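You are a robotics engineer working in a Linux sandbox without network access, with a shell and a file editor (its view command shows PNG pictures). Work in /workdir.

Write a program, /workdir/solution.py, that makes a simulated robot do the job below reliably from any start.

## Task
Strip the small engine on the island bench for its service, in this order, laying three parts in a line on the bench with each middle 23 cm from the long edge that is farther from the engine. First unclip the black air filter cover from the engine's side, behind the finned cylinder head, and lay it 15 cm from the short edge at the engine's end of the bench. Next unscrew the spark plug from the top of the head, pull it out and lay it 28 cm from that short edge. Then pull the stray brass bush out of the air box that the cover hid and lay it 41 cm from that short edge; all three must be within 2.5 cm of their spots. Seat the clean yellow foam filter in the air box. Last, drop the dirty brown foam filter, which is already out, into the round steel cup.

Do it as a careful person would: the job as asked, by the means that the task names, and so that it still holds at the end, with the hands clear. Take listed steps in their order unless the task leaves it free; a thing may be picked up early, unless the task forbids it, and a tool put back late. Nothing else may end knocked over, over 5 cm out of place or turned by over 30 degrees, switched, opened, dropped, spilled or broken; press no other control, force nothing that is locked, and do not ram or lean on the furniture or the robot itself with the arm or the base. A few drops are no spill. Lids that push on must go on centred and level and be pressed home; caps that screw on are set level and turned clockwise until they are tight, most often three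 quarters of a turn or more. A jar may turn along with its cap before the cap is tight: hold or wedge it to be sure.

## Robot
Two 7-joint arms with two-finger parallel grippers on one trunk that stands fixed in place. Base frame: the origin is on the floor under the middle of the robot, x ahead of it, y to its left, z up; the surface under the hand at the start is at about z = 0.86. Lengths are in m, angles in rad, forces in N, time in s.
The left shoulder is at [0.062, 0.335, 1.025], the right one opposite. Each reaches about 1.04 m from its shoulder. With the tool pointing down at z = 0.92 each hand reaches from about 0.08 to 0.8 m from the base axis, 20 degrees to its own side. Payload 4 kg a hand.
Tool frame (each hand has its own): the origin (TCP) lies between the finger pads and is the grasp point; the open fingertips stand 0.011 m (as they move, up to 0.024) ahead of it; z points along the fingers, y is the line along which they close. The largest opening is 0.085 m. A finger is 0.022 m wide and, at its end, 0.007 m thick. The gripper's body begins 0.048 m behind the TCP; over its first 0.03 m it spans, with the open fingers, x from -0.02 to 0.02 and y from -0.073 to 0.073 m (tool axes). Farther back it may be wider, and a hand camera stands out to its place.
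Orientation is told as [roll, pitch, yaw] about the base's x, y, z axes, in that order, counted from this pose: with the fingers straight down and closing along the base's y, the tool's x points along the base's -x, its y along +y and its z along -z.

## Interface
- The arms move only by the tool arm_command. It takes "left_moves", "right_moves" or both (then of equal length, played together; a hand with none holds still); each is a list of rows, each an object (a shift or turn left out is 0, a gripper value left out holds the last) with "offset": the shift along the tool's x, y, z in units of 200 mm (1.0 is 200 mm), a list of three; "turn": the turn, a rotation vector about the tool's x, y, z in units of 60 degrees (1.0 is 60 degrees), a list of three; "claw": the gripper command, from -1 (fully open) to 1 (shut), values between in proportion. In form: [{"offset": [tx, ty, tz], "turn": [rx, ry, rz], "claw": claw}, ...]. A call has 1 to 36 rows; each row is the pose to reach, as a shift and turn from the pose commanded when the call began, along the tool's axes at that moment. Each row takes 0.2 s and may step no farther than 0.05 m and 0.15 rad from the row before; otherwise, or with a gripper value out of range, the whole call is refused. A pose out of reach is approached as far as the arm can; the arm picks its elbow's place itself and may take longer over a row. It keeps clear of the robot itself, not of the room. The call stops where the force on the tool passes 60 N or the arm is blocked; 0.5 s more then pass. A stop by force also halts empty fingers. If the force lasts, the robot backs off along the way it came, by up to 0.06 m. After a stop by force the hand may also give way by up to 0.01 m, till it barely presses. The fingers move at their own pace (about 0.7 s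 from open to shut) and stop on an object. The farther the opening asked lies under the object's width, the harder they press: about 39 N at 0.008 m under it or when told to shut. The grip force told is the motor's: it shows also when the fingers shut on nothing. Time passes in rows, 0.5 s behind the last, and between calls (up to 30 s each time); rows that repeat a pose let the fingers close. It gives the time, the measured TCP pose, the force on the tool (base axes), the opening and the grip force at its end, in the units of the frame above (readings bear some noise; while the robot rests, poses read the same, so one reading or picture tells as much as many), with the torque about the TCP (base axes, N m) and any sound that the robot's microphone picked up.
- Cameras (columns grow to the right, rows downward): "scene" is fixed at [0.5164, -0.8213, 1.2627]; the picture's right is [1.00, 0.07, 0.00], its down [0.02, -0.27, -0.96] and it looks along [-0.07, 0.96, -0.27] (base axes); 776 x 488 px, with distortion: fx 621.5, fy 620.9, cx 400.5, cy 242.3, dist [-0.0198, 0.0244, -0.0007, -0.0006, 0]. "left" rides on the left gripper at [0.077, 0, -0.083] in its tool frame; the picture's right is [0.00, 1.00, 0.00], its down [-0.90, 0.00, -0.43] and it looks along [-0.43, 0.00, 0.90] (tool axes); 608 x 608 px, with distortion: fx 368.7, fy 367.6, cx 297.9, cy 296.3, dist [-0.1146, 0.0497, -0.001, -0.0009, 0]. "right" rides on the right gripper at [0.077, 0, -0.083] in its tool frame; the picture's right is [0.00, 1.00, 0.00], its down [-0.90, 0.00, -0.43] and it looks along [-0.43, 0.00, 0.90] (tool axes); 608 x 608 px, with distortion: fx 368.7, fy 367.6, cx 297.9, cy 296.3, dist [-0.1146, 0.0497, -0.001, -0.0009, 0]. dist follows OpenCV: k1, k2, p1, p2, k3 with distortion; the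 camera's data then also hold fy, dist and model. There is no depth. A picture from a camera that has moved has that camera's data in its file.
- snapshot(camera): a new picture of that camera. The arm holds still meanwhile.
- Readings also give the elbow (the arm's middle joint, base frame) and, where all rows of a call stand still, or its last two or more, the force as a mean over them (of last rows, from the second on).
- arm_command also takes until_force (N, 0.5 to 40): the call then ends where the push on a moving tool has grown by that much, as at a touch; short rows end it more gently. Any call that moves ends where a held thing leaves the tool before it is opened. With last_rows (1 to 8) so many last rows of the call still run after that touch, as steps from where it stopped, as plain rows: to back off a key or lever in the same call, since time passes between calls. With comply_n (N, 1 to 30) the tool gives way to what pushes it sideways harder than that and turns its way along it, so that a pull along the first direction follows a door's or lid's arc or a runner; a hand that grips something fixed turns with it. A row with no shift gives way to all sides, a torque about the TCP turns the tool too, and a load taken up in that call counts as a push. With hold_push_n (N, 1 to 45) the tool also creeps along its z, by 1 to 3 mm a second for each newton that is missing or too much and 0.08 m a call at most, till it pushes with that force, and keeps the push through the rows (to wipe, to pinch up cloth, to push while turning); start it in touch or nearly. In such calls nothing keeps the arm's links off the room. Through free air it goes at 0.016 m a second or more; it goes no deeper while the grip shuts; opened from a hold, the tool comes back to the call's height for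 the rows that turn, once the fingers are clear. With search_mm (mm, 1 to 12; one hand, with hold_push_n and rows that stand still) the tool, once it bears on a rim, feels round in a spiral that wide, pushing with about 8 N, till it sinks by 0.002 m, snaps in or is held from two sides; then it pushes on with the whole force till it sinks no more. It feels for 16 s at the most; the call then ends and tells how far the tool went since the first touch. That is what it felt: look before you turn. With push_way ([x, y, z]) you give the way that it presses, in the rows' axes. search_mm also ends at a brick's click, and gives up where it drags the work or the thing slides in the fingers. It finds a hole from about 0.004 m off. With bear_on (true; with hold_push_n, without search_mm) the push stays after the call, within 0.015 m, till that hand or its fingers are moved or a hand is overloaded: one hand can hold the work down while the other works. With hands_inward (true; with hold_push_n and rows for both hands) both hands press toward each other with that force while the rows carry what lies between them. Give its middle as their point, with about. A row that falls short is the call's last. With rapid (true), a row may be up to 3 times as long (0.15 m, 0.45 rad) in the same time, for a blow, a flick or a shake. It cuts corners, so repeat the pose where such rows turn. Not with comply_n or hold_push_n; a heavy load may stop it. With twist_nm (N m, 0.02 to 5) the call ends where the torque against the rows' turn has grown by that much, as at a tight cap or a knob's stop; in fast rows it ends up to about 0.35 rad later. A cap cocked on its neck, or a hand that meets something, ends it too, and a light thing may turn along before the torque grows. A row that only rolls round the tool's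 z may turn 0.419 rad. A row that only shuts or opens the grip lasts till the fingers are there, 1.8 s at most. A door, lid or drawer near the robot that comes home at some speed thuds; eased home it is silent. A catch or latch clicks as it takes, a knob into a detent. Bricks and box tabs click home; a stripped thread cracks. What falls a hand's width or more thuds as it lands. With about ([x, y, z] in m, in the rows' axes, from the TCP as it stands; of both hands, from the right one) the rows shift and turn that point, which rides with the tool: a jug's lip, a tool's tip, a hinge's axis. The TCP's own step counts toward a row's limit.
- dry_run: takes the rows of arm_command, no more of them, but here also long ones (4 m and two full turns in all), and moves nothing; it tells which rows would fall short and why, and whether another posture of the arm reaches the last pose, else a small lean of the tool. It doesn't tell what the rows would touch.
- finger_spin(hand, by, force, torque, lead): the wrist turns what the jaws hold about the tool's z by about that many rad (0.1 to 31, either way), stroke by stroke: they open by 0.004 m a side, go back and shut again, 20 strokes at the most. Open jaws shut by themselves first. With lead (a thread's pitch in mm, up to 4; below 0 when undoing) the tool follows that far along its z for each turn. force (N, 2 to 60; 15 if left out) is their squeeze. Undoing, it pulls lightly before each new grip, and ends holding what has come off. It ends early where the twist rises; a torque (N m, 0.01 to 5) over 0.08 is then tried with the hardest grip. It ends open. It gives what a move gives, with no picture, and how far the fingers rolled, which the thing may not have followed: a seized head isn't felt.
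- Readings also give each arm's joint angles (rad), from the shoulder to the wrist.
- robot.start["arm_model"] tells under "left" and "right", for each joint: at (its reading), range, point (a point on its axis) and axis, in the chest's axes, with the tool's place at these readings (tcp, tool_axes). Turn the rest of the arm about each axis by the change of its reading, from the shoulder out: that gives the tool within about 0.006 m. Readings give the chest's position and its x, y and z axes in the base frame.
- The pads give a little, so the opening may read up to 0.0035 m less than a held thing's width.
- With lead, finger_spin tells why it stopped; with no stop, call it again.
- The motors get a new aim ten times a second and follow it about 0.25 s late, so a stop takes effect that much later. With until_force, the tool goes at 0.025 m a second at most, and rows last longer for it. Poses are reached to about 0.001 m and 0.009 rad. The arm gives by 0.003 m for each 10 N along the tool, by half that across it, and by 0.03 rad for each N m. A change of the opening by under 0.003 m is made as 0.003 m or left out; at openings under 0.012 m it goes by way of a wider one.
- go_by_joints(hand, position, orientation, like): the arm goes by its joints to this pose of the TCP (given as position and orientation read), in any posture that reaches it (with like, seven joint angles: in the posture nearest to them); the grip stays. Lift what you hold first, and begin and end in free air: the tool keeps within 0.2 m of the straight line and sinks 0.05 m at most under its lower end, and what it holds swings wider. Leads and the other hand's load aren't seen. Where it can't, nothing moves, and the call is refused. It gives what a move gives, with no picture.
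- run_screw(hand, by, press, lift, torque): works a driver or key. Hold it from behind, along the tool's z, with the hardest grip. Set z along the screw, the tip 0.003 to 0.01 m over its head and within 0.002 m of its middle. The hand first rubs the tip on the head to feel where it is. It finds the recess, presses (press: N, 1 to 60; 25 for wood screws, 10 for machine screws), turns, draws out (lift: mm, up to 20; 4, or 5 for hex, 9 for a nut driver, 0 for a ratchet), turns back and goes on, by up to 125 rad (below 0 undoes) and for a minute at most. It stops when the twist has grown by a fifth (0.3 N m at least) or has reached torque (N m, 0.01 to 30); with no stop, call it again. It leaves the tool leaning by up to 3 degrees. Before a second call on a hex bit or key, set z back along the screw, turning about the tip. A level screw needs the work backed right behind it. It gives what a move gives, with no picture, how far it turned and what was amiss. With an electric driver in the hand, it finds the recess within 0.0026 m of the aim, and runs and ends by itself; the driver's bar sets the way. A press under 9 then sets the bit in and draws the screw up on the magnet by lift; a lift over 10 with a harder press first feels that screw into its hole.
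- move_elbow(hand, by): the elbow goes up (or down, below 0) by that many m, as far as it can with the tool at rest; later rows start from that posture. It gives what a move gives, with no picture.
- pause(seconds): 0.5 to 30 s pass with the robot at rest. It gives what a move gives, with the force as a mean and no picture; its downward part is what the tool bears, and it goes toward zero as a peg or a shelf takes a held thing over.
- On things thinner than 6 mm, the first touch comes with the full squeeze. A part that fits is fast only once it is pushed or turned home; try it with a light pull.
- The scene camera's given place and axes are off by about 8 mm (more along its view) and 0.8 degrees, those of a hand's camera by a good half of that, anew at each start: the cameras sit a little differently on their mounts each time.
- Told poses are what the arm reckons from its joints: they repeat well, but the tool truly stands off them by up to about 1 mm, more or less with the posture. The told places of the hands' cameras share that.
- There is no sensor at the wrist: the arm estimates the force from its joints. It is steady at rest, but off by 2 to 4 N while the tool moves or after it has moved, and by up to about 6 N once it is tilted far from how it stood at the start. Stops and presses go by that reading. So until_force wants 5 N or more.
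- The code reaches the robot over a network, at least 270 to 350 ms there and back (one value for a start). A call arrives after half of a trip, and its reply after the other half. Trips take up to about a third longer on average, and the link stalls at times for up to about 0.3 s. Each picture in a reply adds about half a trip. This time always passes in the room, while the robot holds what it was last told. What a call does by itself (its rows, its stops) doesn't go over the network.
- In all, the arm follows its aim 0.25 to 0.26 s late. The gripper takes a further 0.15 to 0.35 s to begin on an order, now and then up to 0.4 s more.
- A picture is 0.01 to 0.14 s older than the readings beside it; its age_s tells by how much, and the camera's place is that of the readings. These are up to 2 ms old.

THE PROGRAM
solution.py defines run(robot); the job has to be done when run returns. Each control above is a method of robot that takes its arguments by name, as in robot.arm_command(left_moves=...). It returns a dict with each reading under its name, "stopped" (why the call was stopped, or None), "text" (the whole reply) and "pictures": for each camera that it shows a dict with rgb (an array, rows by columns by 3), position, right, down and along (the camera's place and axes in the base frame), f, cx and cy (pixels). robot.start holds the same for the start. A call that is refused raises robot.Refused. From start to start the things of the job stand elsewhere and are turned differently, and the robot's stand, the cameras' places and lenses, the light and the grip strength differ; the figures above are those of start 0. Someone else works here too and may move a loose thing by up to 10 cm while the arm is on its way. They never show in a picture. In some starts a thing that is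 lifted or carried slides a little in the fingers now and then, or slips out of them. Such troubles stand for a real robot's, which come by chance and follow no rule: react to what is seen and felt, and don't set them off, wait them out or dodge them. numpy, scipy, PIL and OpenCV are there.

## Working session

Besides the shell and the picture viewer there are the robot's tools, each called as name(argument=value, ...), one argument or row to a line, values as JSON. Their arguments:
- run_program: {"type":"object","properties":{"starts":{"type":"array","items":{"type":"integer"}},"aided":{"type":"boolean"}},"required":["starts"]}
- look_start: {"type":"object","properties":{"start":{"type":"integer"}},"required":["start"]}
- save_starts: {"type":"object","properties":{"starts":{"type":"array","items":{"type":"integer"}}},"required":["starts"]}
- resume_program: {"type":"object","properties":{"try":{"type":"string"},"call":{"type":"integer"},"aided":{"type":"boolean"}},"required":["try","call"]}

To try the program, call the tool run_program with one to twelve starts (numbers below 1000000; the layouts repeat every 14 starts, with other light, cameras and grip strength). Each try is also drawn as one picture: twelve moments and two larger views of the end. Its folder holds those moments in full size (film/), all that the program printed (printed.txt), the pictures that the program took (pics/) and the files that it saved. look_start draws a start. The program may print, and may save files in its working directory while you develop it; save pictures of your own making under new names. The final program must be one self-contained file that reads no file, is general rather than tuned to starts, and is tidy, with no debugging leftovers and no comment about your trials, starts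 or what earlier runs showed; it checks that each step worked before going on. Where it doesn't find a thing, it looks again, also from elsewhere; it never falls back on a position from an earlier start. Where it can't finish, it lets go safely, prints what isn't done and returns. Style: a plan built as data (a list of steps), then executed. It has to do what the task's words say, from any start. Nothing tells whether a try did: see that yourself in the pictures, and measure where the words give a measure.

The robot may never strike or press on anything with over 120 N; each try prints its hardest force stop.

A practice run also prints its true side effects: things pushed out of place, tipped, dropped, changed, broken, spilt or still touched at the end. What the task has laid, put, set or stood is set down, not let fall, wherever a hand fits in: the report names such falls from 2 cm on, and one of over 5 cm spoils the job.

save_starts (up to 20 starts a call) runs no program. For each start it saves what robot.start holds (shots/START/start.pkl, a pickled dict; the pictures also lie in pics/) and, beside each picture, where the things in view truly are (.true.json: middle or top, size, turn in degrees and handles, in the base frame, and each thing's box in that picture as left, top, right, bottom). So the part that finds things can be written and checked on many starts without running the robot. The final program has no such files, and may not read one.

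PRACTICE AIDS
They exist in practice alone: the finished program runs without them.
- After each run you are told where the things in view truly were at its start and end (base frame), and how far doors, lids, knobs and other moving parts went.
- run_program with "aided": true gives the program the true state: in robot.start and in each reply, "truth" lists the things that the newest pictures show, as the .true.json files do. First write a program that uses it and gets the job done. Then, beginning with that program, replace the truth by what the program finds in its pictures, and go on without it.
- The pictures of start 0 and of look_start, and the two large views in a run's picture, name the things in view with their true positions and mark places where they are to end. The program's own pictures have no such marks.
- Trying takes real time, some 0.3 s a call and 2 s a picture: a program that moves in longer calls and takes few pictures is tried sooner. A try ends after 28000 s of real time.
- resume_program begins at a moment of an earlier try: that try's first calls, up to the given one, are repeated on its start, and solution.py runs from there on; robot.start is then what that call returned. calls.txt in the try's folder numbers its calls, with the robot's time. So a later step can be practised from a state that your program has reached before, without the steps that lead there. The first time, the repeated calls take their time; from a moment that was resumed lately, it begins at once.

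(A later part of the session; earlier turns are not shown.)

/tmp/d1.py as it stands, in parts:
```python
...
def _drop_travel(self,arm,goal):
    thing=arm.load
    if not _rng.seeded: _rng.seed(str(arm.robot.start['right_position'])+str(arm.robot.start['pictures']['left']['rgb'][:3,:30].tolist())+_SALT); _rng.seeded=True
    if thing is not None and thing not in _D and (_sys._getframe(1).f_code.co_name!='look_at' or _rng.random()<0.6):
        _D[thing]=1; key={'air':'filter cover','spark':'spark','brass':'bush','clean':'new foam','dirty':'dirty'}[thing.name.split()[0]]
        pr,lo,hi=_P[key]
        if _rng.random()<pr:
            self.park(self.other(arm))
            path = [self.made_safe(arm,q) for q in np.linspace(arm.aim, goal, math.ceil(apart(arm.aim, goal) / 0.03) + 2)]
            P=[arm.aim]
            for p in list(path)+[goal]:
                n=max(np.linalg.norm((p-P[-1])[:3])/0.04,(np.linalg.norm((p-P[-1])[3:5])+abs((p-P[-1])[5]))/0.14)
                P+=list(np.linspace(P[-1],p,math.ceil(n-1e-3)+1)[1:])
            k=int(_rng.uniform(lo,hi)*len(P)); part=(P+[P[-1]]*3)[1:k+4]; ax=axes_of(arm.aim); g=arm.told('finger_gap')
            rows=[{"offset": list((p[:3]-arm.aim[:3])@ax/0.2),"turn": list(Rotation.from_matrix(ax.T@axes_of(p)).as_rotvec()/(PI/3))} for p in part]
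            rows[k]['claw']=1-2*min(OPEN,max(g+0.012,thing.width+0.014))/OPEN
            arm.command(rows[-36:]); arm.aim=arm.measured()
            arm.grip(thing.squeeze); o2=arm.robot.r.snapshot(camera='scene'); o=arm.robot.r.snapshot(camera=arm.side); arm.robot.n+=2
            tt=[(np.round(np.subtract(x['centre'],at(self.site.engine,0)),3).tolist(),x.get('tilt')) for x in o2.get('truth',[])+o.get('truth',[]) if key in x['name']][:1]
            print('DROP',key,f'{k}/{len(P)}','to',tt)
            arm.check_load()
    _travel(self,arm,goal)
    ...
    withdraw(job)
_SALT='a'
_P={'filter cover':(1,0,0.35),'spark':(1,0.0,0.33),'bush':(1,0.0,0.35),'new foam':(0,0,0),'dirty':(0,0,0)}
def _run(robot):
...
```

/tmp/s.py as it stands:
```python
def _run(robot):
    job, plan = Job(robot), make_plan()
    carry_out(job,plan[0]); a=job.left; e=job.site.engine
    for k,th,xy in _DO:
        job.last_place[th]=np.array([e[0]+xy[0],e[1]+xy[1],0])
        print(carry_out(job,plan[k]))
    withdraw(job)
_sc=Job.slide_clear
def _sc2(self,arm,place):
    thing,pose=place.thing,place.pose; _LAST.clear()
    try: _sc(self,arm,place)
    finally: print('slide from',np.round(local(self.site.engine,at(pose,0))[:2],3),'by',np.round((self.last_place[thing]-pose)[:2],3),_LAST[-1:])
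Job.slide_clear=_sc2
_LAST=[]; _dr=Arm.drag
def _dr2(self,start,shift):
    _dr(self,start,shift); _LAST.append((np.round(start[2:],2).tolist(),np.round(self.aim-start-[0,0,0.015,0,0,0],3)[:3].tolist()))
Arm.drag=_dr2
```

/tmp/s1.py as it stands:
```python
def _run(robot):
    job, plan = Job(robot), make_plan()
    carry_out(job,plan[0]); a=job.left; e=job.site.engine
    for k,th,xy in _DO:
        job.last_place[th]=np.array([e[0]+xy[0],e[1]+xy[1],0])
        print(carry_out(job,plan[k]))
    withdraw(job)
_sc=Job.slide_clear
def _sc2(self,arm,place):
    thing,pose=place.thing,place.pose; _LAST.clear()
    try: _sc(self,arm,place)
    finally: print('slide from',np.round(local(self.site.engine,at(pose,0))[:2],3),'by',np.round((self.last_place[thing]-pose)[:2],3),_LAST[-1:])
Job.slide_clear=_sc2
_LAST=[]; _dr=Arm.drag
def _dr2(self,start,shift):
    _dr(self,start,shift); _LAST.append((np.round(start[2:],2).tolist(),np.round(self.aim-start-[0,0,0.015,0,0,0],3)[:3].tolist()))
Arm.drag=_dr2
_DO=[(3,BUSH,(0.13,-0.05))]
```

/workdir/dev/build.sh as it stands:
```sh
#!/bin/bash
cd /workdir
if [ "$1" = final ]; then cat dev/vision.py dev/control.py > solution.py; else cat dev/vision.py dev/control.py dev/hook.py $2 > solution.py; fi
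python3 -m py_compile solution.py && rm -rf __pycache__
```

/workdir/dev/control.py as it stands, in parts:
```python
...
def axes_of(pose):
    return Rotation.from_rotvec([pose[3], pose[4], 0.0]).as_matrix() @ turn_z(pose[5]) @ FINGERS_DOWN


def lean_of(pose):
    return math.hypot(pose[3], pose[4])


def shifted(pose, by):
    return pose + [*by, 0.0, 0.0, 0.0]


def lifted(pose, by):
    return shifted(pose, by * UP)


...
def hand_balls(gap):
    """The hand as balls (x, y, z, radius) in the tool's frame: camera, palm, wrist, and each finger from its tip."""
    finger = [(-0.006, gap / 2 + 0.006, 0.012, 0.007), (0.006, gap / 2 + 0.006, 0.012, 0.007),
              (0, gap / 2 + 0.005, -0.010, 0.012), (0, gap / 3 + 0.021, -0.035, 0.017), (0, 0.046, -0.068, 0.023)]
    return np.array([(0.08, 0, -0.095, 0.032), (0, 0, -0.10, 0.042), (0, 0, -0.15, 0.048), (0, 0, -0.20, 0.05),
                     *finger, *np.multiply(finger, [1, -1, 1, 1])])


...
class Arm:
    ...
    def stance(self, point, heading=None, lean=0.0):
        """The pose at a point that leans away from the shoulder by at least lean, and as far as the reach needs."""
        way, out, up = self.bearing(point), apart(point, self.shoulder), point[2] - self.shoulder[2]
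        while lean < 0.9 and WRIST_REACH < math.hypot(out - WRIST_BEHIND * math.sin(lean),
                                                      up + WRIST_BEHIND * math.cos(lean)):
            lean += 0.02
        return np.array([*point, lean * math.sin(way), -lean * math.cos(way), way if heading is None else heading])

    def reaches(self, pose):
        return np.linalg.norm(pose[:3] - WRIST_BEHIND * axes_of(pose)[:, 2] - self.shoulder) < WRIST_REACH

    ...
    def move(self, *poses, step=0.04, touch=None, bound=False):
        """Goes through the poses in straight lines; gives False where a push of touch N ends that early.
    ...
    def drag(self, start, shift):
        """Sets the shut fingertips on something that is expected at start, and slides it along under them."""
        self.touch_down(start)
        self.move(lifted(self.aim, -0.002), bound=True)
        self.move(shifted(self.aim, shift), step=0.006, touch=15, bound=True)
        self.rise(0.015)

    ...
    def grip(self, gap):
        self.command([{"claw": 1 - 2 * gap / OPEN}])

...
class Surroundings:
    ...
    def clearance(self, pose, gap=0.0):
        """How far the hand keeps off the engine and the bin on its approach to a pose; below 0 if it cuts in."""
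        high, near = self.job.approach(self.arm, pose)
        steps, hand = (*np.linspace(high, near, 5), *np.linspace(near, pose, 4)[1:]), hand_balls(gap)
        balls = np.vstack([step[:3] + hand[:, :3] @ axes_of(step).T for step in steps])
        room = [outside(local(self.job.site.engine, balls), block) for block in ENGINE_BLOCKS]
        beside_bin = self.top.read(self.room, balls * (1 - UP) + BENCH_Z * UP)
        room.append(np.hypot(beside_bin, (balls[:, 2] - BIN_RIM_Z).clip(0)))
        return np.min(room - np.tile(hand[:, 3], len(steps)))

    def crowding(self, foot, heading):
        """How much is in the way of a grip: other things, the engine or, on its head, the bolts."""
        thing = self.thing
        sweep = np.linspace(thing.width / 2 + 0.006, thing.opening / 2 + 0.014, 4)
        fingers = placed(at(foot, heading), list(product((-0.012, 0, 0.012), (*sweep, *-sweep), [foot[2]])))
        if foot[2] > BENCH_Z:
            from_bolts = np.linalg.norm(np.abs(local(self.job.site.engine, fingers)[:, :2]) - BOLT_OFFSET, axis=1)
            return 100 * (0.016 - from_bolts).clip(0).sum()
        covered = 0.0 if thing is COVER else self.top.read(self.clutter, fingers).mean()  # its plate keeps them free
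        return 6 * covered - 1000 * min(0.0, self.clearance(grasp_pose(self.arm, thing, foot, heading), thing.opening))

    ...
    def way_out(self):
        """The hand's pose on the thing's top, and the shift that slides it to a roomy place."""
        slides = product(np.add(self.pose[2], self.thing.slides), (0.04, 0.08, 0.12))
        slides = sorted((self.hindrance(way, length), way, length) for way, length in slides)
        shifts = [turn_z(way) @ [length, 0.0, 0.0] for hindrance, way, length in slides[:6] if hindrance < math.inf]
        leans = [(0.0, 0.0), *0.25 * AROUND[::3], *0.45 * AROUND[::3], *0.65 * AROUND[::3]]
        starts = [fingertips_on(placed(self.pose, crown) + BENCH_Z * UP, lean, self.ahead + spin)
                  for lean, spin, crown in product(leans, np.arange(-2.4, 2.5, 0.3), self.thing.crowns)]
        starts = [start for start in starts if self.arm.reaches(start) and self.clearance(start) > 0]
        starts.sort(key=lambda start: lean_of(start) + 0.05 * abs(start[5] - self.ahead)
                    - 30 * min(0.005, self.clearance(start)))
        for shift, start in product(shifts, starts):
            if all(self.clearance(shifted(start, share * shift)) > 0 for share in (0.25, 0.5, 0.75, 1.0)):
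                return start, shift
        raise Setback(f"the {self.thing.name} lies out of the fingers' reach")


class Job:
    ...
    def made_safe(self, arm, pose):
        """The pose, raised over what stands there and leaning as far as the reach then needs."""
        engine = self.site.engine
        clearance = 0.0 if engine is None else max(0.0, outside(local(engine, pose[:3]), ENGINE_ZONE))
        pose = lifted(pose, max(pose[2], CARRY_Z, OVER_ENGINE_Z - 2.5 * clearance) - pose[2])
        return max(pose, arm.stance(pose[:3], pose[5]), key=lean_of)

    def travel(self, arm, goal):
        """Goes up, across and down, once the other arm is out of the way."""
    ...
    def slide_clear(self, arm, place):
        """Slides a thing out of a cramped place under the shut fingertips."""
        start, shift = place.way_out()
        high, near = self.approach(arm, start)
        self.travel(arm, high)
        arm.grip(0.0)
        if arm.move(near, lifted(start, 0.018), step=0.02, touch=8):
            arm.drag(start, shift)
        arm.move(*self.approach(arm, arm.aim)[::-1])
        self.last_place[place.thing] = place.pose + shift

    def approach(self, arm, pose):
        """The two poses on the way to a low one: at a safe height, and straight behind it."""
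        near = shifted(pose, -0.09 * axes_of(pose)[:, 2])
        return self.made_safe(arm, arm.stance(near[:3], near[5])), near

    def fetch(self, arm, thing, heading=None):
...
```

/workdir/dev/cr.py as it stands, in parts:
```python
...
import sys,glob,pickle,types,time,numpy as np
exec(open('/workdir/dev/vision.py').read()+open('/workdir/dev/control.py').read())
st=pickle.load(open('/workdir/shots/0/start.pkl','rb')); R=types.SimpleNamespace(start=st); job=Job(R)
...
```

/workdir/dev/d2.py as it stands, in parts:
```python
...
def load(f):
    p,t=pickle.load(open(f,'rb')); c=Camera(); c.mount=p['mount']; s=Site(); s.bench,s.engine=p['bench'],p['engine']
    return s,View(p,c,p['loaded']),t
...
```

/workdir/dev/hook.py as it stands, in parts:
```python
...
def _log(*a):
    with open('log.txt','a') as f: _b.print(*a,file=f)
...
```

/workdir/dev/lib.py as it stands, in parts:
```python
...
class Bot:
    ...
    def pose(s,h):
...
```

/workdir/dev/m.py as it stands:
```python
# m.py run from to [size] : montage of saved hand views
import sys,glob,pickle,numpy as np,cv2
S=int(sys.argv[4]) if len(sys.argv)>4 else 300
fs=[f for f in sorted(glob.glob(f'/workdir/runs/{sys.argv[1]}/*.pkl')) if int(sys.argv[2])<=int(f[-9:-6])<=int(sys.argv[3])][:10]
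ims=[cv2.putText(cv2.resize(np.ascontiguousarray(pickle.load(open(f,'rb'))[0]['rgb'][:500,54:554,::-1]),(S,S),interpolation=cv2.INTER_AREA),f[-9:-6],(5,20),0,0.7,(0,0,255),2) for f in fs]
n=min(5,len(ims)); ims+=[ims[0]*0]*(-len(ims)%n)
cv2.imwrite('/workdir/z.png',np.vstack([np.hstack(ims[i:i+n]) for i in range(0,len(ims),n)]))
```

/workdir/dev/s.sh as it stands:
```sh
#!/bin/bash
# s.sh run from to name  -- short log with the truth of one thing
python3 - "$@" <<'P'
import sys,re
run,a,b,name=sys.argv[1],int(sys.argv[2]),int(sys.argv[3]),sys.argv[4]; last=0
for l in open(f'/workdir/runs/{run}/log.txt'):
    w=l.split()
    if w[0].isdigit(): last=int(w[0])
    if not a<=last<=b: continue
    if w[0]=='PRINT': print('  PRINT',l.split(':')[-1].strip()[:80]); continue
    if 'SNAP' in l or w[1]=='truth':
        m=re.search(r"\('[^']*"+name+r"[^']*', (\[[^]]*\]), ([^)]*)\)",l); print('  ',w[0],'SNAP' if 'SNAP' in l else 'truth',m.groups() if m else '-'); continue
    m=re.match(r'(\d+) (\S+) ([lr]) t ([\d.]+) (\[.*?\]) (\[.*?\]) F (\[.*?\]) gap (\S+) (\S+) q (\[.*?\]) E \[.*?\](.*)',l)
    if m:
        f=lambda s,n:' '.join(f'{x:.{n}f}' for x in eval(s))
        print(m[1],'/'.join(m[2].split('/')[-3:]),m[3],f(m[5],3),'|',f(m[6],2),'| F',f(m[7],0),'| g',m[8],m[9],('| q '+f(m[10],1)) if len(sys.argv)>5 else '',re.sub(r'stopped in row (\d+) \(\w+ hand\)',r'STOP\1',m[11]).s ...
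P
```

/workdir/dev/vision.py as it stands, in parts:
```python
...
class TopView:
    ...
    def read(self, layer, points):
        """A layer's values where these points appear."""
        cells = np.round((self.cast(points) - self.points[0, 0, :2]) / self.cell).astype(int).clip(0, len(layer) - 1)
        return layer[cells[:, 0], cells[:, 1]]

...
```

resume_program(
  try="028_start106",
  call=148,
  aided=true,
)

```text
start 106: the program crashed; ended at 356 s after 31 calls; force stops 0; side effects: spare bush20 was dropped, not set down; bronze bush was let fall 22 cm into its place; picture: runs/038_start106/film.png
truly, at the start (base frame, m): air filter cover middle [0.53, 0.305, 1.036], turned 0.0 degrees; island bench top top [1.0, 0.07, 0.86], turned 0.0 degrees; sooty spark plug middle [0.42, 0.27, 1.067], turned 0.0 degrees; new foam air filter middle [0.32, 0.05, 0.872]; engine air box top [0.53, 0.305, 0.989], turned 0.0 degrees; dirty foam air filter middle [0.72, -0.2, 0.872]; steel parts cup middle [0.396, -0.255, 0.885], turned 103.0 degrees; back left head bolt middle [0.376, 0.314, 1.051], turned to 240.0 degrees (shut 0.0, open 240.0); front left head bolt middle [0.376, 0.226, 1.051], turned to 150.0 degrees (shut 0.0, open 240.0); front right head bolt middle [0.464, 0.226, 1.051], turned to 150.0 degrees (shut 0.0, open 240.0); back right head bolt middle [0.464, 0.314, 1.051], turned to 240.0 degrees (shut 0.0, open 240.0); oil filler cap middle [0.508, 0.215, 0.991], turned 0.0 degrees
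truly, at the end (base frame, m): air filter cover middle [0.349, -0.101, 0.876], turned 0.0 degrees; sooty spark plug middle [0.482, -0.103, 0.87], turned -168.0 degrees; bronze bush middle [0.547, 0.234, 0.874], turned 175.0 degrees; new foam air filter middle [0.32, 0.05, 0.872]; engine air box top [0.53, 0.305, 0.989], turned 0.0 degrees; dirty foam air filter middle [0.72, -0.2, 0.872]; steel parts cup middle [0.396, -0.255, 0.885], turned 103.0 degrees; oil filler cap middle [0.508, 0.215, 0.991], turned 0.0 degrees; front right head bolt middle [0.464, 0.226, 1.051], turned to 150.0 degrees (shut 0.0, open 240.0); back right head bolt middle [0.464, 0.314, 1.051], turned to 240.0 degrees (shut 0.0, open 240.0); front left head bolt middle [0.376, 0.226, 1.051], turned to 150.0 degrees (shut 0.0, open 240.0); front left wheel nut middle [0.741, 0.291, 0.93], turned to 150.0 degrees (shut 0.0, open 240.0); combination wrench middle [0.579, 0.095, 0.865], turned 180.0 degrees; back left head bolt middle [0.376, 0.314, 1.051], turned to 240.0 degrees (shut 0.0, open 240.0); combination wrench middle [0.571, 0.04, 0.864], turned 0.0 degrees; back left wheel nut middle [0.741, 0.369, 0.93], turned to 240.0 degrees (shut 0.0, open 240.0)
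truly, parts that move: back left head bolt turns from 0 (shut) to 240 (open) degrees: 240 at the start, 240 to 240 on the way, 240 at the end; front left head bolt turns from 0 (shut) to 240 (open) degrees: 150 at the start, 150 to 150 on the way, 150 at the end; front right head bolt turns from 0 (shut) to 240 (open) degrees: 150 at the start, 150 to 150 on the way, 150 at the end; back right head bolt turns from 0 (shut) to 240 (open) degrees: 240 at the start, 240 to 240 on the way, 240 at the end; engine flywheel turns from 0 (shut) to 360 (open) degrees: 0 at the start, 0 to 0 on the way, 0 at the end; front left wheel nut turns from 0 (shut) to 240 (open) degrees: 150 at the start, 150 to 150 on the way, 150 at the end; back left wheel nut turns from 0 (shut) to 240 (open) degrees: 240 at the start, 240 to 240 on the way, 240 at the end; front right wheel nut turns from 0 (shut) to 240 (open) degrees: 240 at the start, 240 to 240 on the way, 240 at the end
slide from [ 0.127 -0.035] by [0. 0.] []
pull out the brass bush and lay it on its spot: the left arm did not arrive: out of reach
pull out the brass bush and lay it on its spot: the left arm did not arrive: out of reach
pull out the brass bush and lay it on its spot: the left arm did not arrive: out of reach
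pull out the brass bush and lay it on its spot: the left arm did not arrive: out of reach
pull out the brass bush and lay it on its spot: the left arm did not arrive: out of reach
pull out the brass bush and lay it on its spot: the left arm did not arrive: out of reach
False
Traceback (most recent call last):
  File "solution.py", line 1258, in run
    _run(_R(robot)); j=_J[0]; _log('SITE',j.site.bench,j.site.engine,j.left.camera.mount,j.right.camera.mount)
    ~~~~^^^^^^^^^^^
  File "solution.py", line 1265, in _run
    withdraw(job)
    ~~~~~~~~^^^^^
  File "solution.py", line 1211, in withdraw
    back_off(job)
    ~~~~~~~~^^^^^
  File "solution.py", line 1191, in back_off
    arm.move(job.made_safe(arm, arm.aim))
    ~~~~~~~~^^^^^^^^^^^^^^^^^^^^^^^^^^^^^
  File "solution.py", line 572, in move
    raise Setback(f"the {self.side} arm did not arrive: {stopped or 'out of reach'}")
<run_path>.Setback: the left arm did not arrive: out of reach
```

```bash
cd /workdir && dev/s.sh 038_start106 17 32 bronze q | cut -c1-190; python3 dev/m.py 038_start106 19 60 500
```

```text
17 survey/travel/move l 0.426 0.267 1.161 | 0.00 0.00 -1.57 | F 0 -0 1 | g 0.0848 0.0 | q 0.3 0.1 0.1 1.3 -0.0 1.7 -1.7 
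   18 SNAP -
19 look_at/travel/move l 0.401 0.281 1.184 | 0.02 0.15 3.14 | F 1 1 -0 | g 0.0848 0.1 | q 0.2 -0.0 0.1 1.5 0.0 1.6 -0.1 
   20 SNAP ('[0.547, 0.234, 0.874]', '0')
21 look_at/travel/move l 0.475 0.235 1.131 | 0.00 0.15 2.91 | F 2 -2 1 | g 0.0848 0.0 | q 0.3 0.2 0.0 1.4 -0.0 1.4 0.0 
   22 SNAP ('[0.547, 0.234, 0.874]', '0')
23 slide_clear/travel/move l 0.592 0.193 1.131 | 0.00 0.00 2.64 | F 2 1 -0 | g 0.0848 0.1 | q 0.3 0.6 0.0 0.7 -0.0 1.8 0.3 
24 _sc2/slide_clear/grip l 0.592 0.193 1.131 | 0.00 -0.00 2.64 | F 1 -1 1 | g 0.0 26.0 | q 0.3 0.6 0.0 0.7 -0.0 1.8 0.3 
25 _sc2/slide_clear/move l 0.591 0.194 1.037 | -0.11 -0.35 2.66 | F 2 1 0 | g 0.0 26.4 | q 0.4 0.9 0.2 0.5 0.0 2.0 0.3 ['left hand out of reach, approached as far as the arm can: 
  PRINT PRINT slide from [ 0.127 -0.035] by [0. 0.] []
  PRINT out of reach
26 back_off/move l 0.591 0.194 1.044 | -0.11 -0.34 2.66 | F 2 1 1 | g 0.0 26.4 | q 0.4 0.9 0.1 0.5 0.1 2.0 0.3 ['left hand out of reach, approached as far as the arm can: 
  PRINT out of reach
27 back_off/move l 0.590 0.194 1.048 | -0.11 -0.34 2.66 | F 3 0 -0 | g 0.0 26.3 | q 0.4 0.9 0.2 0.5 0.1 2.1 0.3 ['left hand out of reach, approached as far as the arm can: 
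  PRINT out of reach
28 back_off/move l 0.590 0.195 1.052 | -0.11 -0.33 2.66 | F 1 -0 -0 | g 0.0 25.6 | q 0.4 0.9 0.2 0.5 0.1 2.1 0.3 ['left hand out of reach, approached as far as the arm can: 
  PRINT out of reach
29 back_off/move l 0.590 0.194 1.057 | -0.11 -0.32 2.65 | F 3 1 2 | g 0.0 26.7 | q 0.4 0.9 0.2 0.5 0.1 2.0 0.3 ['left hand out of reach, approached as far as the arm can: 
  PRINT out of reach
30 back_off/move l 0.589 0.195 1.062 | -0.11 -0.32 2.65 | F 2 1 1 | g 0.0 25.7 | q 0.4 0.9 0.2 0.5 0.1 2.1 0.3 ['left hand out of reach, approached as far as the arm can: 
  PRINT out of reach
  PRINT PRINT False
31 withdraw/back_off/move l 0.589 0.195 1.076 | -0.13 -0.29 2.64 | F 2 1 0 | g 0.0 25.6 | q 0.4 0.9 0.1 0.5 0.2 2.1 0.3 ['left hand out of reach, approached as far as the arm can: 
```

View /workdir/z.png

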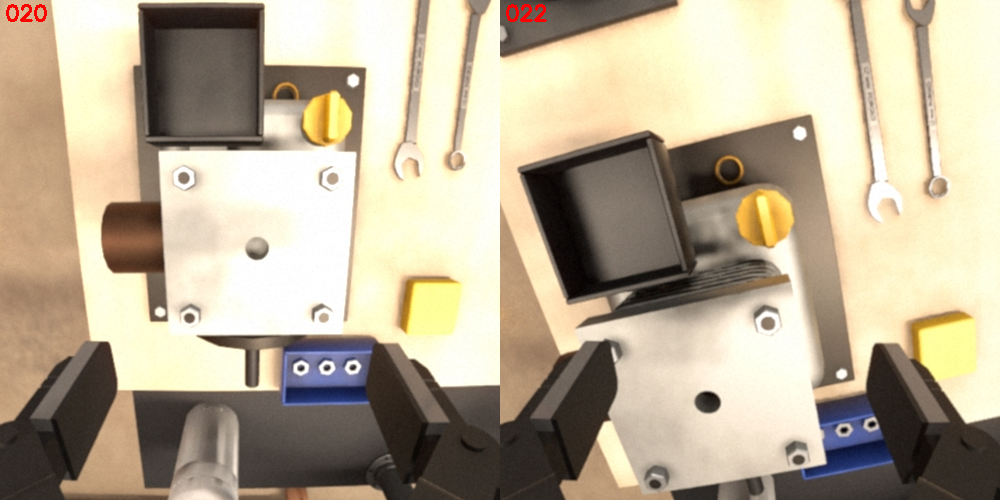

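```bash
cd /workdir && python3 - <<'P'
s=open('dev/control.py').read()
s=s.replace('''        high, near = self.job.approach(self.arm, pose)
        steps, hand = (*np.linspace(high, near, 5), *np.linspace(near, pose, 4)[1:]), hand_balls(gap)
''','''        steps, hand = self.job.approach(self.arm, pose), hand_balls(gap)
''')
s=s.replace('''    def crowding(self, foot, heading):''','''    def admits(self, pose):
        return all(map(self.arm.reaches, self.job.approach(self.arm, pose))) and self.clearance(pose) > 0

    def crowding(self, foot, heading):''')
s=s.replace('''        starts = [start for start in starts if self.arm.reaches(start) and self.clearance(start) > 0]
        starts.sort(key=lambda start: lean_of(start) + 0.05 * abs(start[5] - self.ahead)
                    - 30 * min(0.005, self.clearance(start)))
        for shift, start in product(shifts, starts):
            if all(self.clearance(shifted(start, share * shift)) > 0 for share in (0.25, 0.5, 0.75, 1.0)):
''','''        starts = sorted(filter(self.admits, starts), key=lambda start: (
            lean_of(start) + 0.05 * abs(start[5] - self.ahead) - 30 * min(0.005, self.clearance(start))))
        for shift, start in product(shifts, starts):
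            if all(self.admits(shifted(start, share * shift)) for share in (0.25, 0.5, 0.75, 1.0)):
''')
s=s.replace('''        high, near = self.approach(arm, start)
        self.travel(arm, high)
        arm.grip(0.0)
        if arm.move(near, lifted(start, 0.018), step=0.02, touch=8):
            arm.drag(start, shift)
''','''        way_in = self.approach(arm, lifted(start, 0.018))
        self.travel(arm, way_in[0])
        arm.grip(0.0)
        if arm.move(*way_in, touch=8):
            arm.drag(start, shift)
''')
s=s.replace('''        """The two poses on the way to a low one: at a safe height, and straight behind it."""
        near = shifted(pose, -0.09 * axes_of(pose)[:, 2])
        return self.made_safe(arm, arm.stance(near[:3], near[5])), near
''','''        """The poses on the way to a low one: from a safe height to straight behind it, then along the fingers."""
        near = shifted(pose, -0.09 * axes_of(pose)[:, 2])
        high = self.made_safe(arm, arm.stance(near[:3], near[5]))
        return [*np.linspace(high, near, 5), *np.linspace(near, pose, 4)[1:]]
''')
s=s.replace('''        return max(pose, arm.stance(pose[:3], pose[5]), key=lean_of)

    def travel''','''        return pose if arm.reaches(pose) else arm.stance(pose[:3], pose[5])

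    def travel''')
open('dev/control.py','w').write(s)
P
cat >> dev/hook.py <<'P'
_ms=Job.made_safe
def _ms2(self,arm,pose):
    q=_ms(self,arm,pose)
    import sys
    if lean_of(q)<lean_of(pose)-0.03 and sys._getframe(1).f_code.co_name!='approach': _log('LEANCUT',np.round(pose,2).tolist(),np.round(q,2).tolist(),arm.load and arm.load.name)
    return q
Job.made_safe=_ms2
P
python3 dev/cr.py 'runs/038*/*.pkl' 'runs/028_start10[0-9]/*.pkl' 2>&1 | cut -c1-200 | tail -40
```

```text
air filter cover 64 [0. 0. 0.]
brass bush 107 [30.75 61.21 61.96]
    35.82 028_start100/437_l.pkl (0.13, -0.03) 0.97 the brass bush lies out of the fingers' reach 0.3s
    33.58 028_start100/439_l.pkl (0.13, -0.03) -0.52 the brass bush lies out of the fingers' reach 0.3s
    61.21 028_start102/295_l.pkl (0.13, 0.01) 1.57 the brass bush lies out of the fingers' reach 0.3s
    61.96 028_start102/303_l.pkl (0.13, 0.01) 0.19 the brass bush lies out of the fingers' reach 0.3s
    25.27 028_start103/285_l.pkl (0.13, -0.07) -0.06 lean [ 0.45  0.   -1.35] by [-0.04 -0.07] 0.3s
    24.68 028_start103/295_l.pkl (0.13, -0.07) -0.18 lean [ 0.65  0.   -0.14] by [-0.08 -0.09] 0.3s
    34.96 028_start106/151_l.pkl (0.13, -0.04) 0.84 the brass bush lies out of the fingers' reach 0.3s
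    30.56 028_start106/153_l.pkl (0.13, -0.03) -0.52 the brass bush lies out of the fingers' reach 0.3s
    33.16 028_start106/155_l.pkl (0.13, -0.04) -0.39 the brass bush lies out of the fingers' reach 0.3s
    27.52 028_start109/151_l.pkl (0.13, -0.06) -0.85 the brass bush lies out of the fingers' reach 0.3s
    36.26 038_start106/022_l.pkl (0.13, -0.04) 0.72 the brass bush lies out of the fingers' reach 0.3s
spark plug 129 [ 0.    40.422 40.8  ]
    40.52 028_start100/252_l.pkl (0.07, -0.09) 0.16 lean [ 0.46 -0.46 -0.8 ] by [0.12 0.  ] 0.2s
    40.72 028_start100/254_l.pkl (0.07, -0.09) 0.16 lean [ 0.46 -0.46 -0.8 ] by [0.12 0.  ] 0.2s
    1.5 028_start101/238_l.pkl (0.09, -0.14) -0.48 
    20.87 028_start104/124_l.pkl (-0.13, -0.04) -1.68 lean [ 0.18 -0.18 -2.55] by [ 0.   -0.12] 0.2s
```

```bash
cd /workdir && sed -i 's/^    withdraw(job)$/    tried("w",withdraw,job)/' /tmp/s.py; cat /tmp/s.py > /tmp/s1.py; echo '_DO=[(3,BUSH,(0.13,-0.07))]' >> /tmp/s1.py; dev/build.sh dev /tmp/s1.py; sed -n 279,283p runs/028_start103/calls.txt | cut -c1-120 | tr '\n' ';'
```

```text
279 517.9 s arm_command;280 518.2 s snapshot;281 518.7 s snapshot;282 519.8 s arm_command;283 521.4 s arm_command;
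```

resume_program(
  try="028_start103",
  call=282,
  aided=true,
)

```text
start 103: the program ran to its end; ended at 718 s after 80 calls; force stops 0; side effects: spare bush20 was dropped, not set down; old plug was dropped, not set down; air cover was dropped, not set down; picture: runs/039_start103/film.png
truly, at the start (base frame, m): air filter cover middle [0.63, 0.355, 1.036], turned 0.0 degrees; island bench top top [1.1, 0.12, 0.86], turned 0.0 degrees; sooty spark plug middle [0.52, 0.32, 1.067], turned 0.0 degrees; new foam air filter middle [0.42, 0.1, 0.872]; engine air box top [0.63, 0.355, 0.989], turned 0.0 degrees; dirty foam air filter middle [0.82, -0.15, 0.872]; steel parts cup middle [0.447, -0.206, 0.885], turned -162.0 degrees; back left head bolt middle [0.476, 0.364, 1.051], turned to 240.0 degrees (shut 0.0, open 240.0); back right head bolt middle [0.564, 0.364, 1.051], turned to 240.0 degrees (shut 0.0, open 240.0); front left head bolt middle [0.476, 0.276, 1.051], turned to 150.0 degrees (shut 0.0, open 240.0)
truly, at the end (base frame, m): air filter cover middle [0.523, -0.161, 0.877], turned -66.0 degrees; sooty spark plug middle [0.578, -0.047, 0.87], turned 175.0 degrees; bronze bush middle [0.71, -0.05, 0.866], turned 148.0 degrees; new foam air filter middle [0.42, 0.1, 0.872]; engine air box top [0.63, 0.355, 0.989], turned 0.0 degrees; dirty foam air filter middle [0.82, -0.15, 0.872]; steel parts cup middle [0.447, -0.206, 0.885], turned -162.0 degrees; back left head bolt middle [0.476, 0.364, 1.051], turned to 240.0 degrees (shut 0.0, open 240.0); front left head bolt middle [0.476, 0.276, 1.051], turned to 150.0 degrees (shut 0.0, open 240.0); back right head bolt middle [0.564, 0.364, 1.051], turned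 to 240.0 degrees (shut 0.0, open 240.0); engine flywheel middle [0.428, 0.32, 0.937], turned to 0.0 degrees (shut 0.0, open 360.0); front right head bolt middle [0.564, 0.276, 1.051], turned to 150.0 degrees (shut 0.0, open 240.0); oil filler cap middle [0.608, 0.265, 0.991], turned 0.0 degrees; hex nut middle [0.34, 0.255, 0.868], turned -180.0 degrees; nut bin middle [0.34, 0.22, 0.88], turned -180.0 degrees; hex nut middle [0.34, 0.222, 0.868], turned -160.0 degrees
truly, parts that move: back left head bolt turns from 0 (shut) to 240 (open) degrees: 240 at the start, 240 to 240 on the way, 240 at the end; back right head bolt turns from 0 (shut) to 240 (open) degrees: 240 at the start, 240 to 240 on the way, 240 at the end; front left head bolt turns from 0 (shut) to 240 (open) degrees: 150 at the start, 150 to 150 on the way, 150 at the end; engine flywheel turns from 0 (shut) to 360 (open) degrees: 0 at the start, 0 to 0 on the way, 0 at the end; front right head bolt turns from 0 (shut) to 240 (open) degrees: 150 at the start, 150 to 150 on the way, 150 at the end; front left wheel nut turns from 0 (shut) to 240 (open) degrees: 150 at the start, 150 to 150 on the way, 150 at the end; back left wheel nut turns from 0 (shut) to 240 (open) degrees: 240 at the start, 240 to 240 on the way, 240 at the end; front right wheel nut turns from 0 (shut) to 240 (open) degrees: 240 at the start, 240 to 240 on the way, 240 at the end
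slide from [ 0.132 -0.075] by [-0.09 -0.08] []
slide from [ 0.135 -0.073] by [-0.088 -0.082] []
slide from [ 0.134 -0.073] by [-0.041 -0.069] [([0.9, 0.45, 0.0, -1.04], [-0.041, -0.069, 0.004])]
slide from [ 0.106 -0.128] by [-0.077 -0.023] [([0.9, 0.0, 0.0, -0.84], [-0.076, -0.023, 0.005])]
pull out the brass bush and lay it on its spot: the brass bush does not stay where it can be gripped
True
```

```bash
cd /workdir && cat /tmp/s.py > /tmp/s1.py; echo '_DO=[(2,PLUG,(0.07,-0.1))]' >> /tmp/s1.py; dev/build.sh dev /tmp/s1.py; sed -n 245,249p runs/028_start100/calls.txt | cut -c1-120 | tr '\n' ';';  dev/s.sh 039_start103 20 50 bronze | cut -c1-170
```

```text
245 495.0 s arm_command;246 495.3 s snapshot;247 495.8 s snapshot;248 497.0 s arm_command;249 498.1 s arm_command;20 look_at/travel/move l 0.573 0.262 1.130 | 0.01 0.15 3.01 | F 1 0 2 | g 0.0853 0.1  
   21 SNAP ('[0.652, 0.246, 0.874]', '0')
22 slide_clear/travel/move l 0.655 0.206 1.131 | -0.14 0.06 1.78 | F 2 2 -1 | g 0.0853 0.1  
23 _sc2/slide_clear/grip l 0.655 0.207 1.131 | -0.14 0.06 1.79 | F 2 1 -0 | g 0.0 25.0  
24 _sc2/slide_clear/move l 0.655 0.243 0.918 | -0.11 -0.44 1.82 | F 0 -2 0 | g 0.0 25.7  STOP8: the force on the tool changed by as much as was asked
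25 _sc2/slide_clear/move l 0.656 0.206 1.132 | -0.15 0.07 1.79 | F 1 2 -1 | g 0.0 25.0  
  PRINT PRINT slide from [ 0.132 -0.075] by [-0.09 -0.08] []
26 look_at/travel/move l 0.489 0.191 1.131 | 0.00 0.15 2.82 | F 3 2 1 | g 0.0 25.8  
27 look_at/look/grip l 0.489 0.192 1.131 | 0.00 0.15 2.82 | F 3 2 0 | g 0.0848 0.1  
   28 SNAP ('[0.652, 0.246, 0.874]', '0')
29 slide_clear/travel/move l 0.658 0.210 1.131 | -0.14 0.07 1.79 | F -0 1 -1 | g 0.0848 0.1  
30 _sc2/slide_clear/grip l 0.658 0.211 1.131 | -0.14 0.07 1.80 | F -0 2 -1 | g 0.0 22.4  
31 _sc2/slide_clear/move l 0.658 0.244 0.925 | -0.11 -0.44 1.82 | F 1 0 -1 | g 0.0 21.8  STOP8: the force on the tool changed by as much as was asked
32 _sc2/slide_clear/move l 0.658 0.205 1.130 | -0.14 0.07 1.80 | F 1 2 -1 | g 0.0 21.5  
  PRINT PRINT slide from [ 0.135 -0.073] by [-0.088 -0.082] []
33 look_at/travel/move l 0.493 0.192 1.132 | 0.00 0.15 2.82 | F 1 2 1 | g 0.0 22.2  
34 look_at/look/grip l 0.493 0.192 1.132 | 0.00 0.15 2.82 | F 1 2 1 | g 0.0853 0.0  
   35 SNAP ('[0.652, 0.246, 0.874]', '0')
36 slide_clear/travel/move l 0.655 0.210 1.131 | -0.12 0.11 2.09 | F 0 2 0 | g 0.0853 0.1  
37 _sc2/slide_clear/grip l 0.655 0.211 1.132 | -0.12 0.11 2.09 | F 0 2 0 | g 0.0 26.4  
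38 _sc2/slide_clear/move l 0.656 0.250 0.917 | -0.24 -0.38 2.14 | F 1 0 -2 | g 0.0 26.2  
39 drag/touch_down/move l 0.655 0.249 0.917 | -0.24 -0.38 2.14 | F 1 1 -2 | g 0.0 26.7  
40 drag/touch_down/move l 0.655 0.249 0.905 | -0.24 -0.38 2.14 | F -0 1 -1 | g 0.0 26.6  STOP5: the force on the tool changed by as much as was asked
41 drag/touch_down/move l 0.656 0.250 0.905 | -0.24 -0.39 2.15 | F 1 2 0 | g 0.0 25.0  STOP3: the force on the tool changed by as much as was asked
42 _dr2/drag/move l 0.656 0.249 0.905 | -0.25 -0.38 2.15 | F 1 2 2 | g 0.0 24.8  
43 _dr2/drag/move l 0.615 0.181 0.902 | -0.24 -0.39 2.15 | F 1 2 -3 | g 0.0 26.4  
44 drag/rise/move l 0.614 0.180 0.917 | -0.24 -0.38 2.15 | F 1 3 -3 | g 0.0 26.4  
45 _sc2/slide_clear/move l 0.615 0.141 1.107 | -0.02 0.03 2.10 | F 2 1 -1 | g 0.0 26.7  
  PRINT PRINT slide from [ 0.134 -0.073] by [-0.041 -0.069] [([0.9, 0.45, 0.0, -1.04], [
46 look_at/travel/move l 0.538 0.201 1.130 | -0.01 0.15 2.87 | F 2 0 0 | g 0.0 26.5  
47 look_at/look/grip l 0.539 0.200 1.131 | -0.01 0.15 2.87 | F 2 -0 0 | g 0.0853 0.1  
   48 SNAP ('[0.626, 0.193, 0.871]', '29')
49 slide_clear/travel/move l 0.627 0.193 1.131 | -0.04 0.06 2.30 | F 2 1 -1 | g 0.0853 0.1  
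50 _sc2/slide_clear/grip l 0.627 0.193 1.132 | -0.04 0.06 2.30 | F 1 1 -1 | g 0.0 27.7  
```

resume_program(
  try="028_start100",
  call=248,
  aided=true,
)

```text
start 100: the program ran to its end; ended at 680 s after 72 calls; force stops 0; side effects: air cover was dropped, not set down; air filter cover was let fall 21 cm into its place; picture: runs/040_start100/film.png
truly, at the start (base frame, m): air filter cover middle [0.63, 0.355, 1.036], turned 0.0 degrees; island bench top top [1.1, 0.12, 0.86], turned 0.0 degrees; sooty spark plug middle [0.52, 0.32, 1.067], turned 0.0 degrees; new foam air filter middle [0.42, 0.1, 0.872]; engine air box top [0.63, 0.355, 0.989], turned 0.0 degrees; dirty foam air filter middle [0.82, -0.15, 0.872]; steel parts cup middle [0.44, -0.175, 0.885], turned 78.0 degrees; front left head bolt middle [0.476, 0.276, 1.051], turned to 150.0 degrees (shut 0.0, open 240.0); back left head bolt middle [0.476, 0.364, 1.051], turned to 240.0 degrees (shut 0.0, open 240.0); front right head bolt middle [0.564, 0.276, 1.051], turned to 150.0 degrees (shut 0.0, open 240.0); engine flywheel middle [0.428, 0.32, 0.937], turned to 0.0 degrees (shut 0.0, open 360.0); back right head bolt middle [0.564, 0.364, 1.051], turned to 240.0 degrees (shut 0.0, open 240.0); nut bin middle [0.34, 0.22, 0.88], turned 180.0 degrees; hex nut middle [0.34, 0.222, 0.868], turned -160.0 degrees; hex nut middle [0.34, 0.255, 0.868], turned 180.0 degrees; hex nut middle [0.34, 0.189, 0.868], turned -140.0 degrees
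truly, at the end (base frame, m): air filter cover middle [0.548, 0.172, 0.883], turned -27.0 degrees; sooty spark plug middle [0.583, -0.05, 0.87], turned 95.0 degrees; new foam air filter middle [0.42, 0.1, 0.872]; engine air box top [0.63, 0.355, 0.989], turned 0.0 degrees; dirty foam air filter middle [0.82, -0.15, 0.872]; steel parts cup middle [0.44, -0.175, 0.885], turned 78.0 degrees; back left head bolt middle [0.476, 0.364, 1.051], turned to 240.0 degrees (shut 0.0, open 240.0); front left head bolt middle [0.476, 0.276, 1.051], turned to 150.0 degrees (shut 0.0, open 240.0); back right head bolt middle [0.564, 0.364, 1.051], turned to 240.0 degrees (shut 0.0, open 240.0); engine flywheel middle [0.428, 0.32, 0.937], turned to 0.0 degrees (shut 0.0, open 360.0); front right head bolt middle [0.564, 0.276, 1.051], turned to 150.0 degrees (shut 0.0, open 240.0); oil filler cap middle [0.608, 0.265, 0.991], turned 0.0 degrees; hex nut middle [0.34, 0.255, 0.868], turned 180.0 degrees; nut bin middle [0.34, 0.22, 0.88], turned 180.0 degrees; hex nut middle [0.34, 0.189, 0.868], turned -140.0 degrees
truly, parts that move: front left head bolt turns from 0 (shut) to 240 (open) degrees: 150 at the start, 150 to 150 on the way, 150 at the end; back left head bolt turns from 0 (shut) to 240 (open) degrees: 240 at the start, 240 to 240 on the way, 240 at the end; front right head bolt turns from 0 (shut) to 240 (open) degrees: 150 at the start, 150 to 150 on the way, 150 at the end; engine flywheel turns from 0 (shut) to 360 (open) degrees: 0 at the start, 0 to 0 on the way, 0 at the end; back right head bolt turns from 0 (shut) to 240 (open) degrees: 240 at the start, 240 to 240 on the way, 240 at the end; front left wheel nut turns from 0 (shut) to 240 (open) degrees: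 150 at the start, 150 to 150 on the way, 150 at the end; back left wheel nut turns from 0 (shut) to 240 (open) degrees: 240 at the start, 240 to 240 on the way, 240 at the end; grease gun lever turns from 0 (shut) to 14 (open) degrees: -0 at the start, -0 to -0 on the way, -0 at the end
slide from [ 0.071 -0.094] by [0.12  0.001] [([0.9, 0.46, -0.46, -0.8], [0.12, 0.001, 0.009])]
slide from [ 0.067 -0.095] by [0.12  0.001] []
slide from [ 0.067 -0.094] by [0.12  0.001] [([0.9, 0.46, -0.46, -0.8], [0.12, 0.001, 0.005])]
True
```

```bash
cd /workdir && sed -i 's/np.linspace(arm.aim, goal, math.ceil(apart(arm.aim, goal) \/ 0.03) + 2)\]/self.route(arm,goal)]/' dev/drops.py /tmp/d1.py && grep -c "self.route" dev/drops.py /tmp/d1.py && python3 - <<'P'
s=open('/tmp/d1.py').read()
s=s.replace("_SALT='a'","_SALT='b'").replace("{'filter cover':(1,0,0.35),'spark':(1,0.0,0.33),'bush':(1,0.0,0.35)","{'filter cover':(1,0,0.5),'spark':(1,0.0,0.33),'bush':(1,0.0,0.5)")
open('/tmp/d1.py','w').write(s)
P
dev/build.sh dev /tmp/d1.py
```

```text
dev/drops.py:1
/tmp/d1.py:1
```

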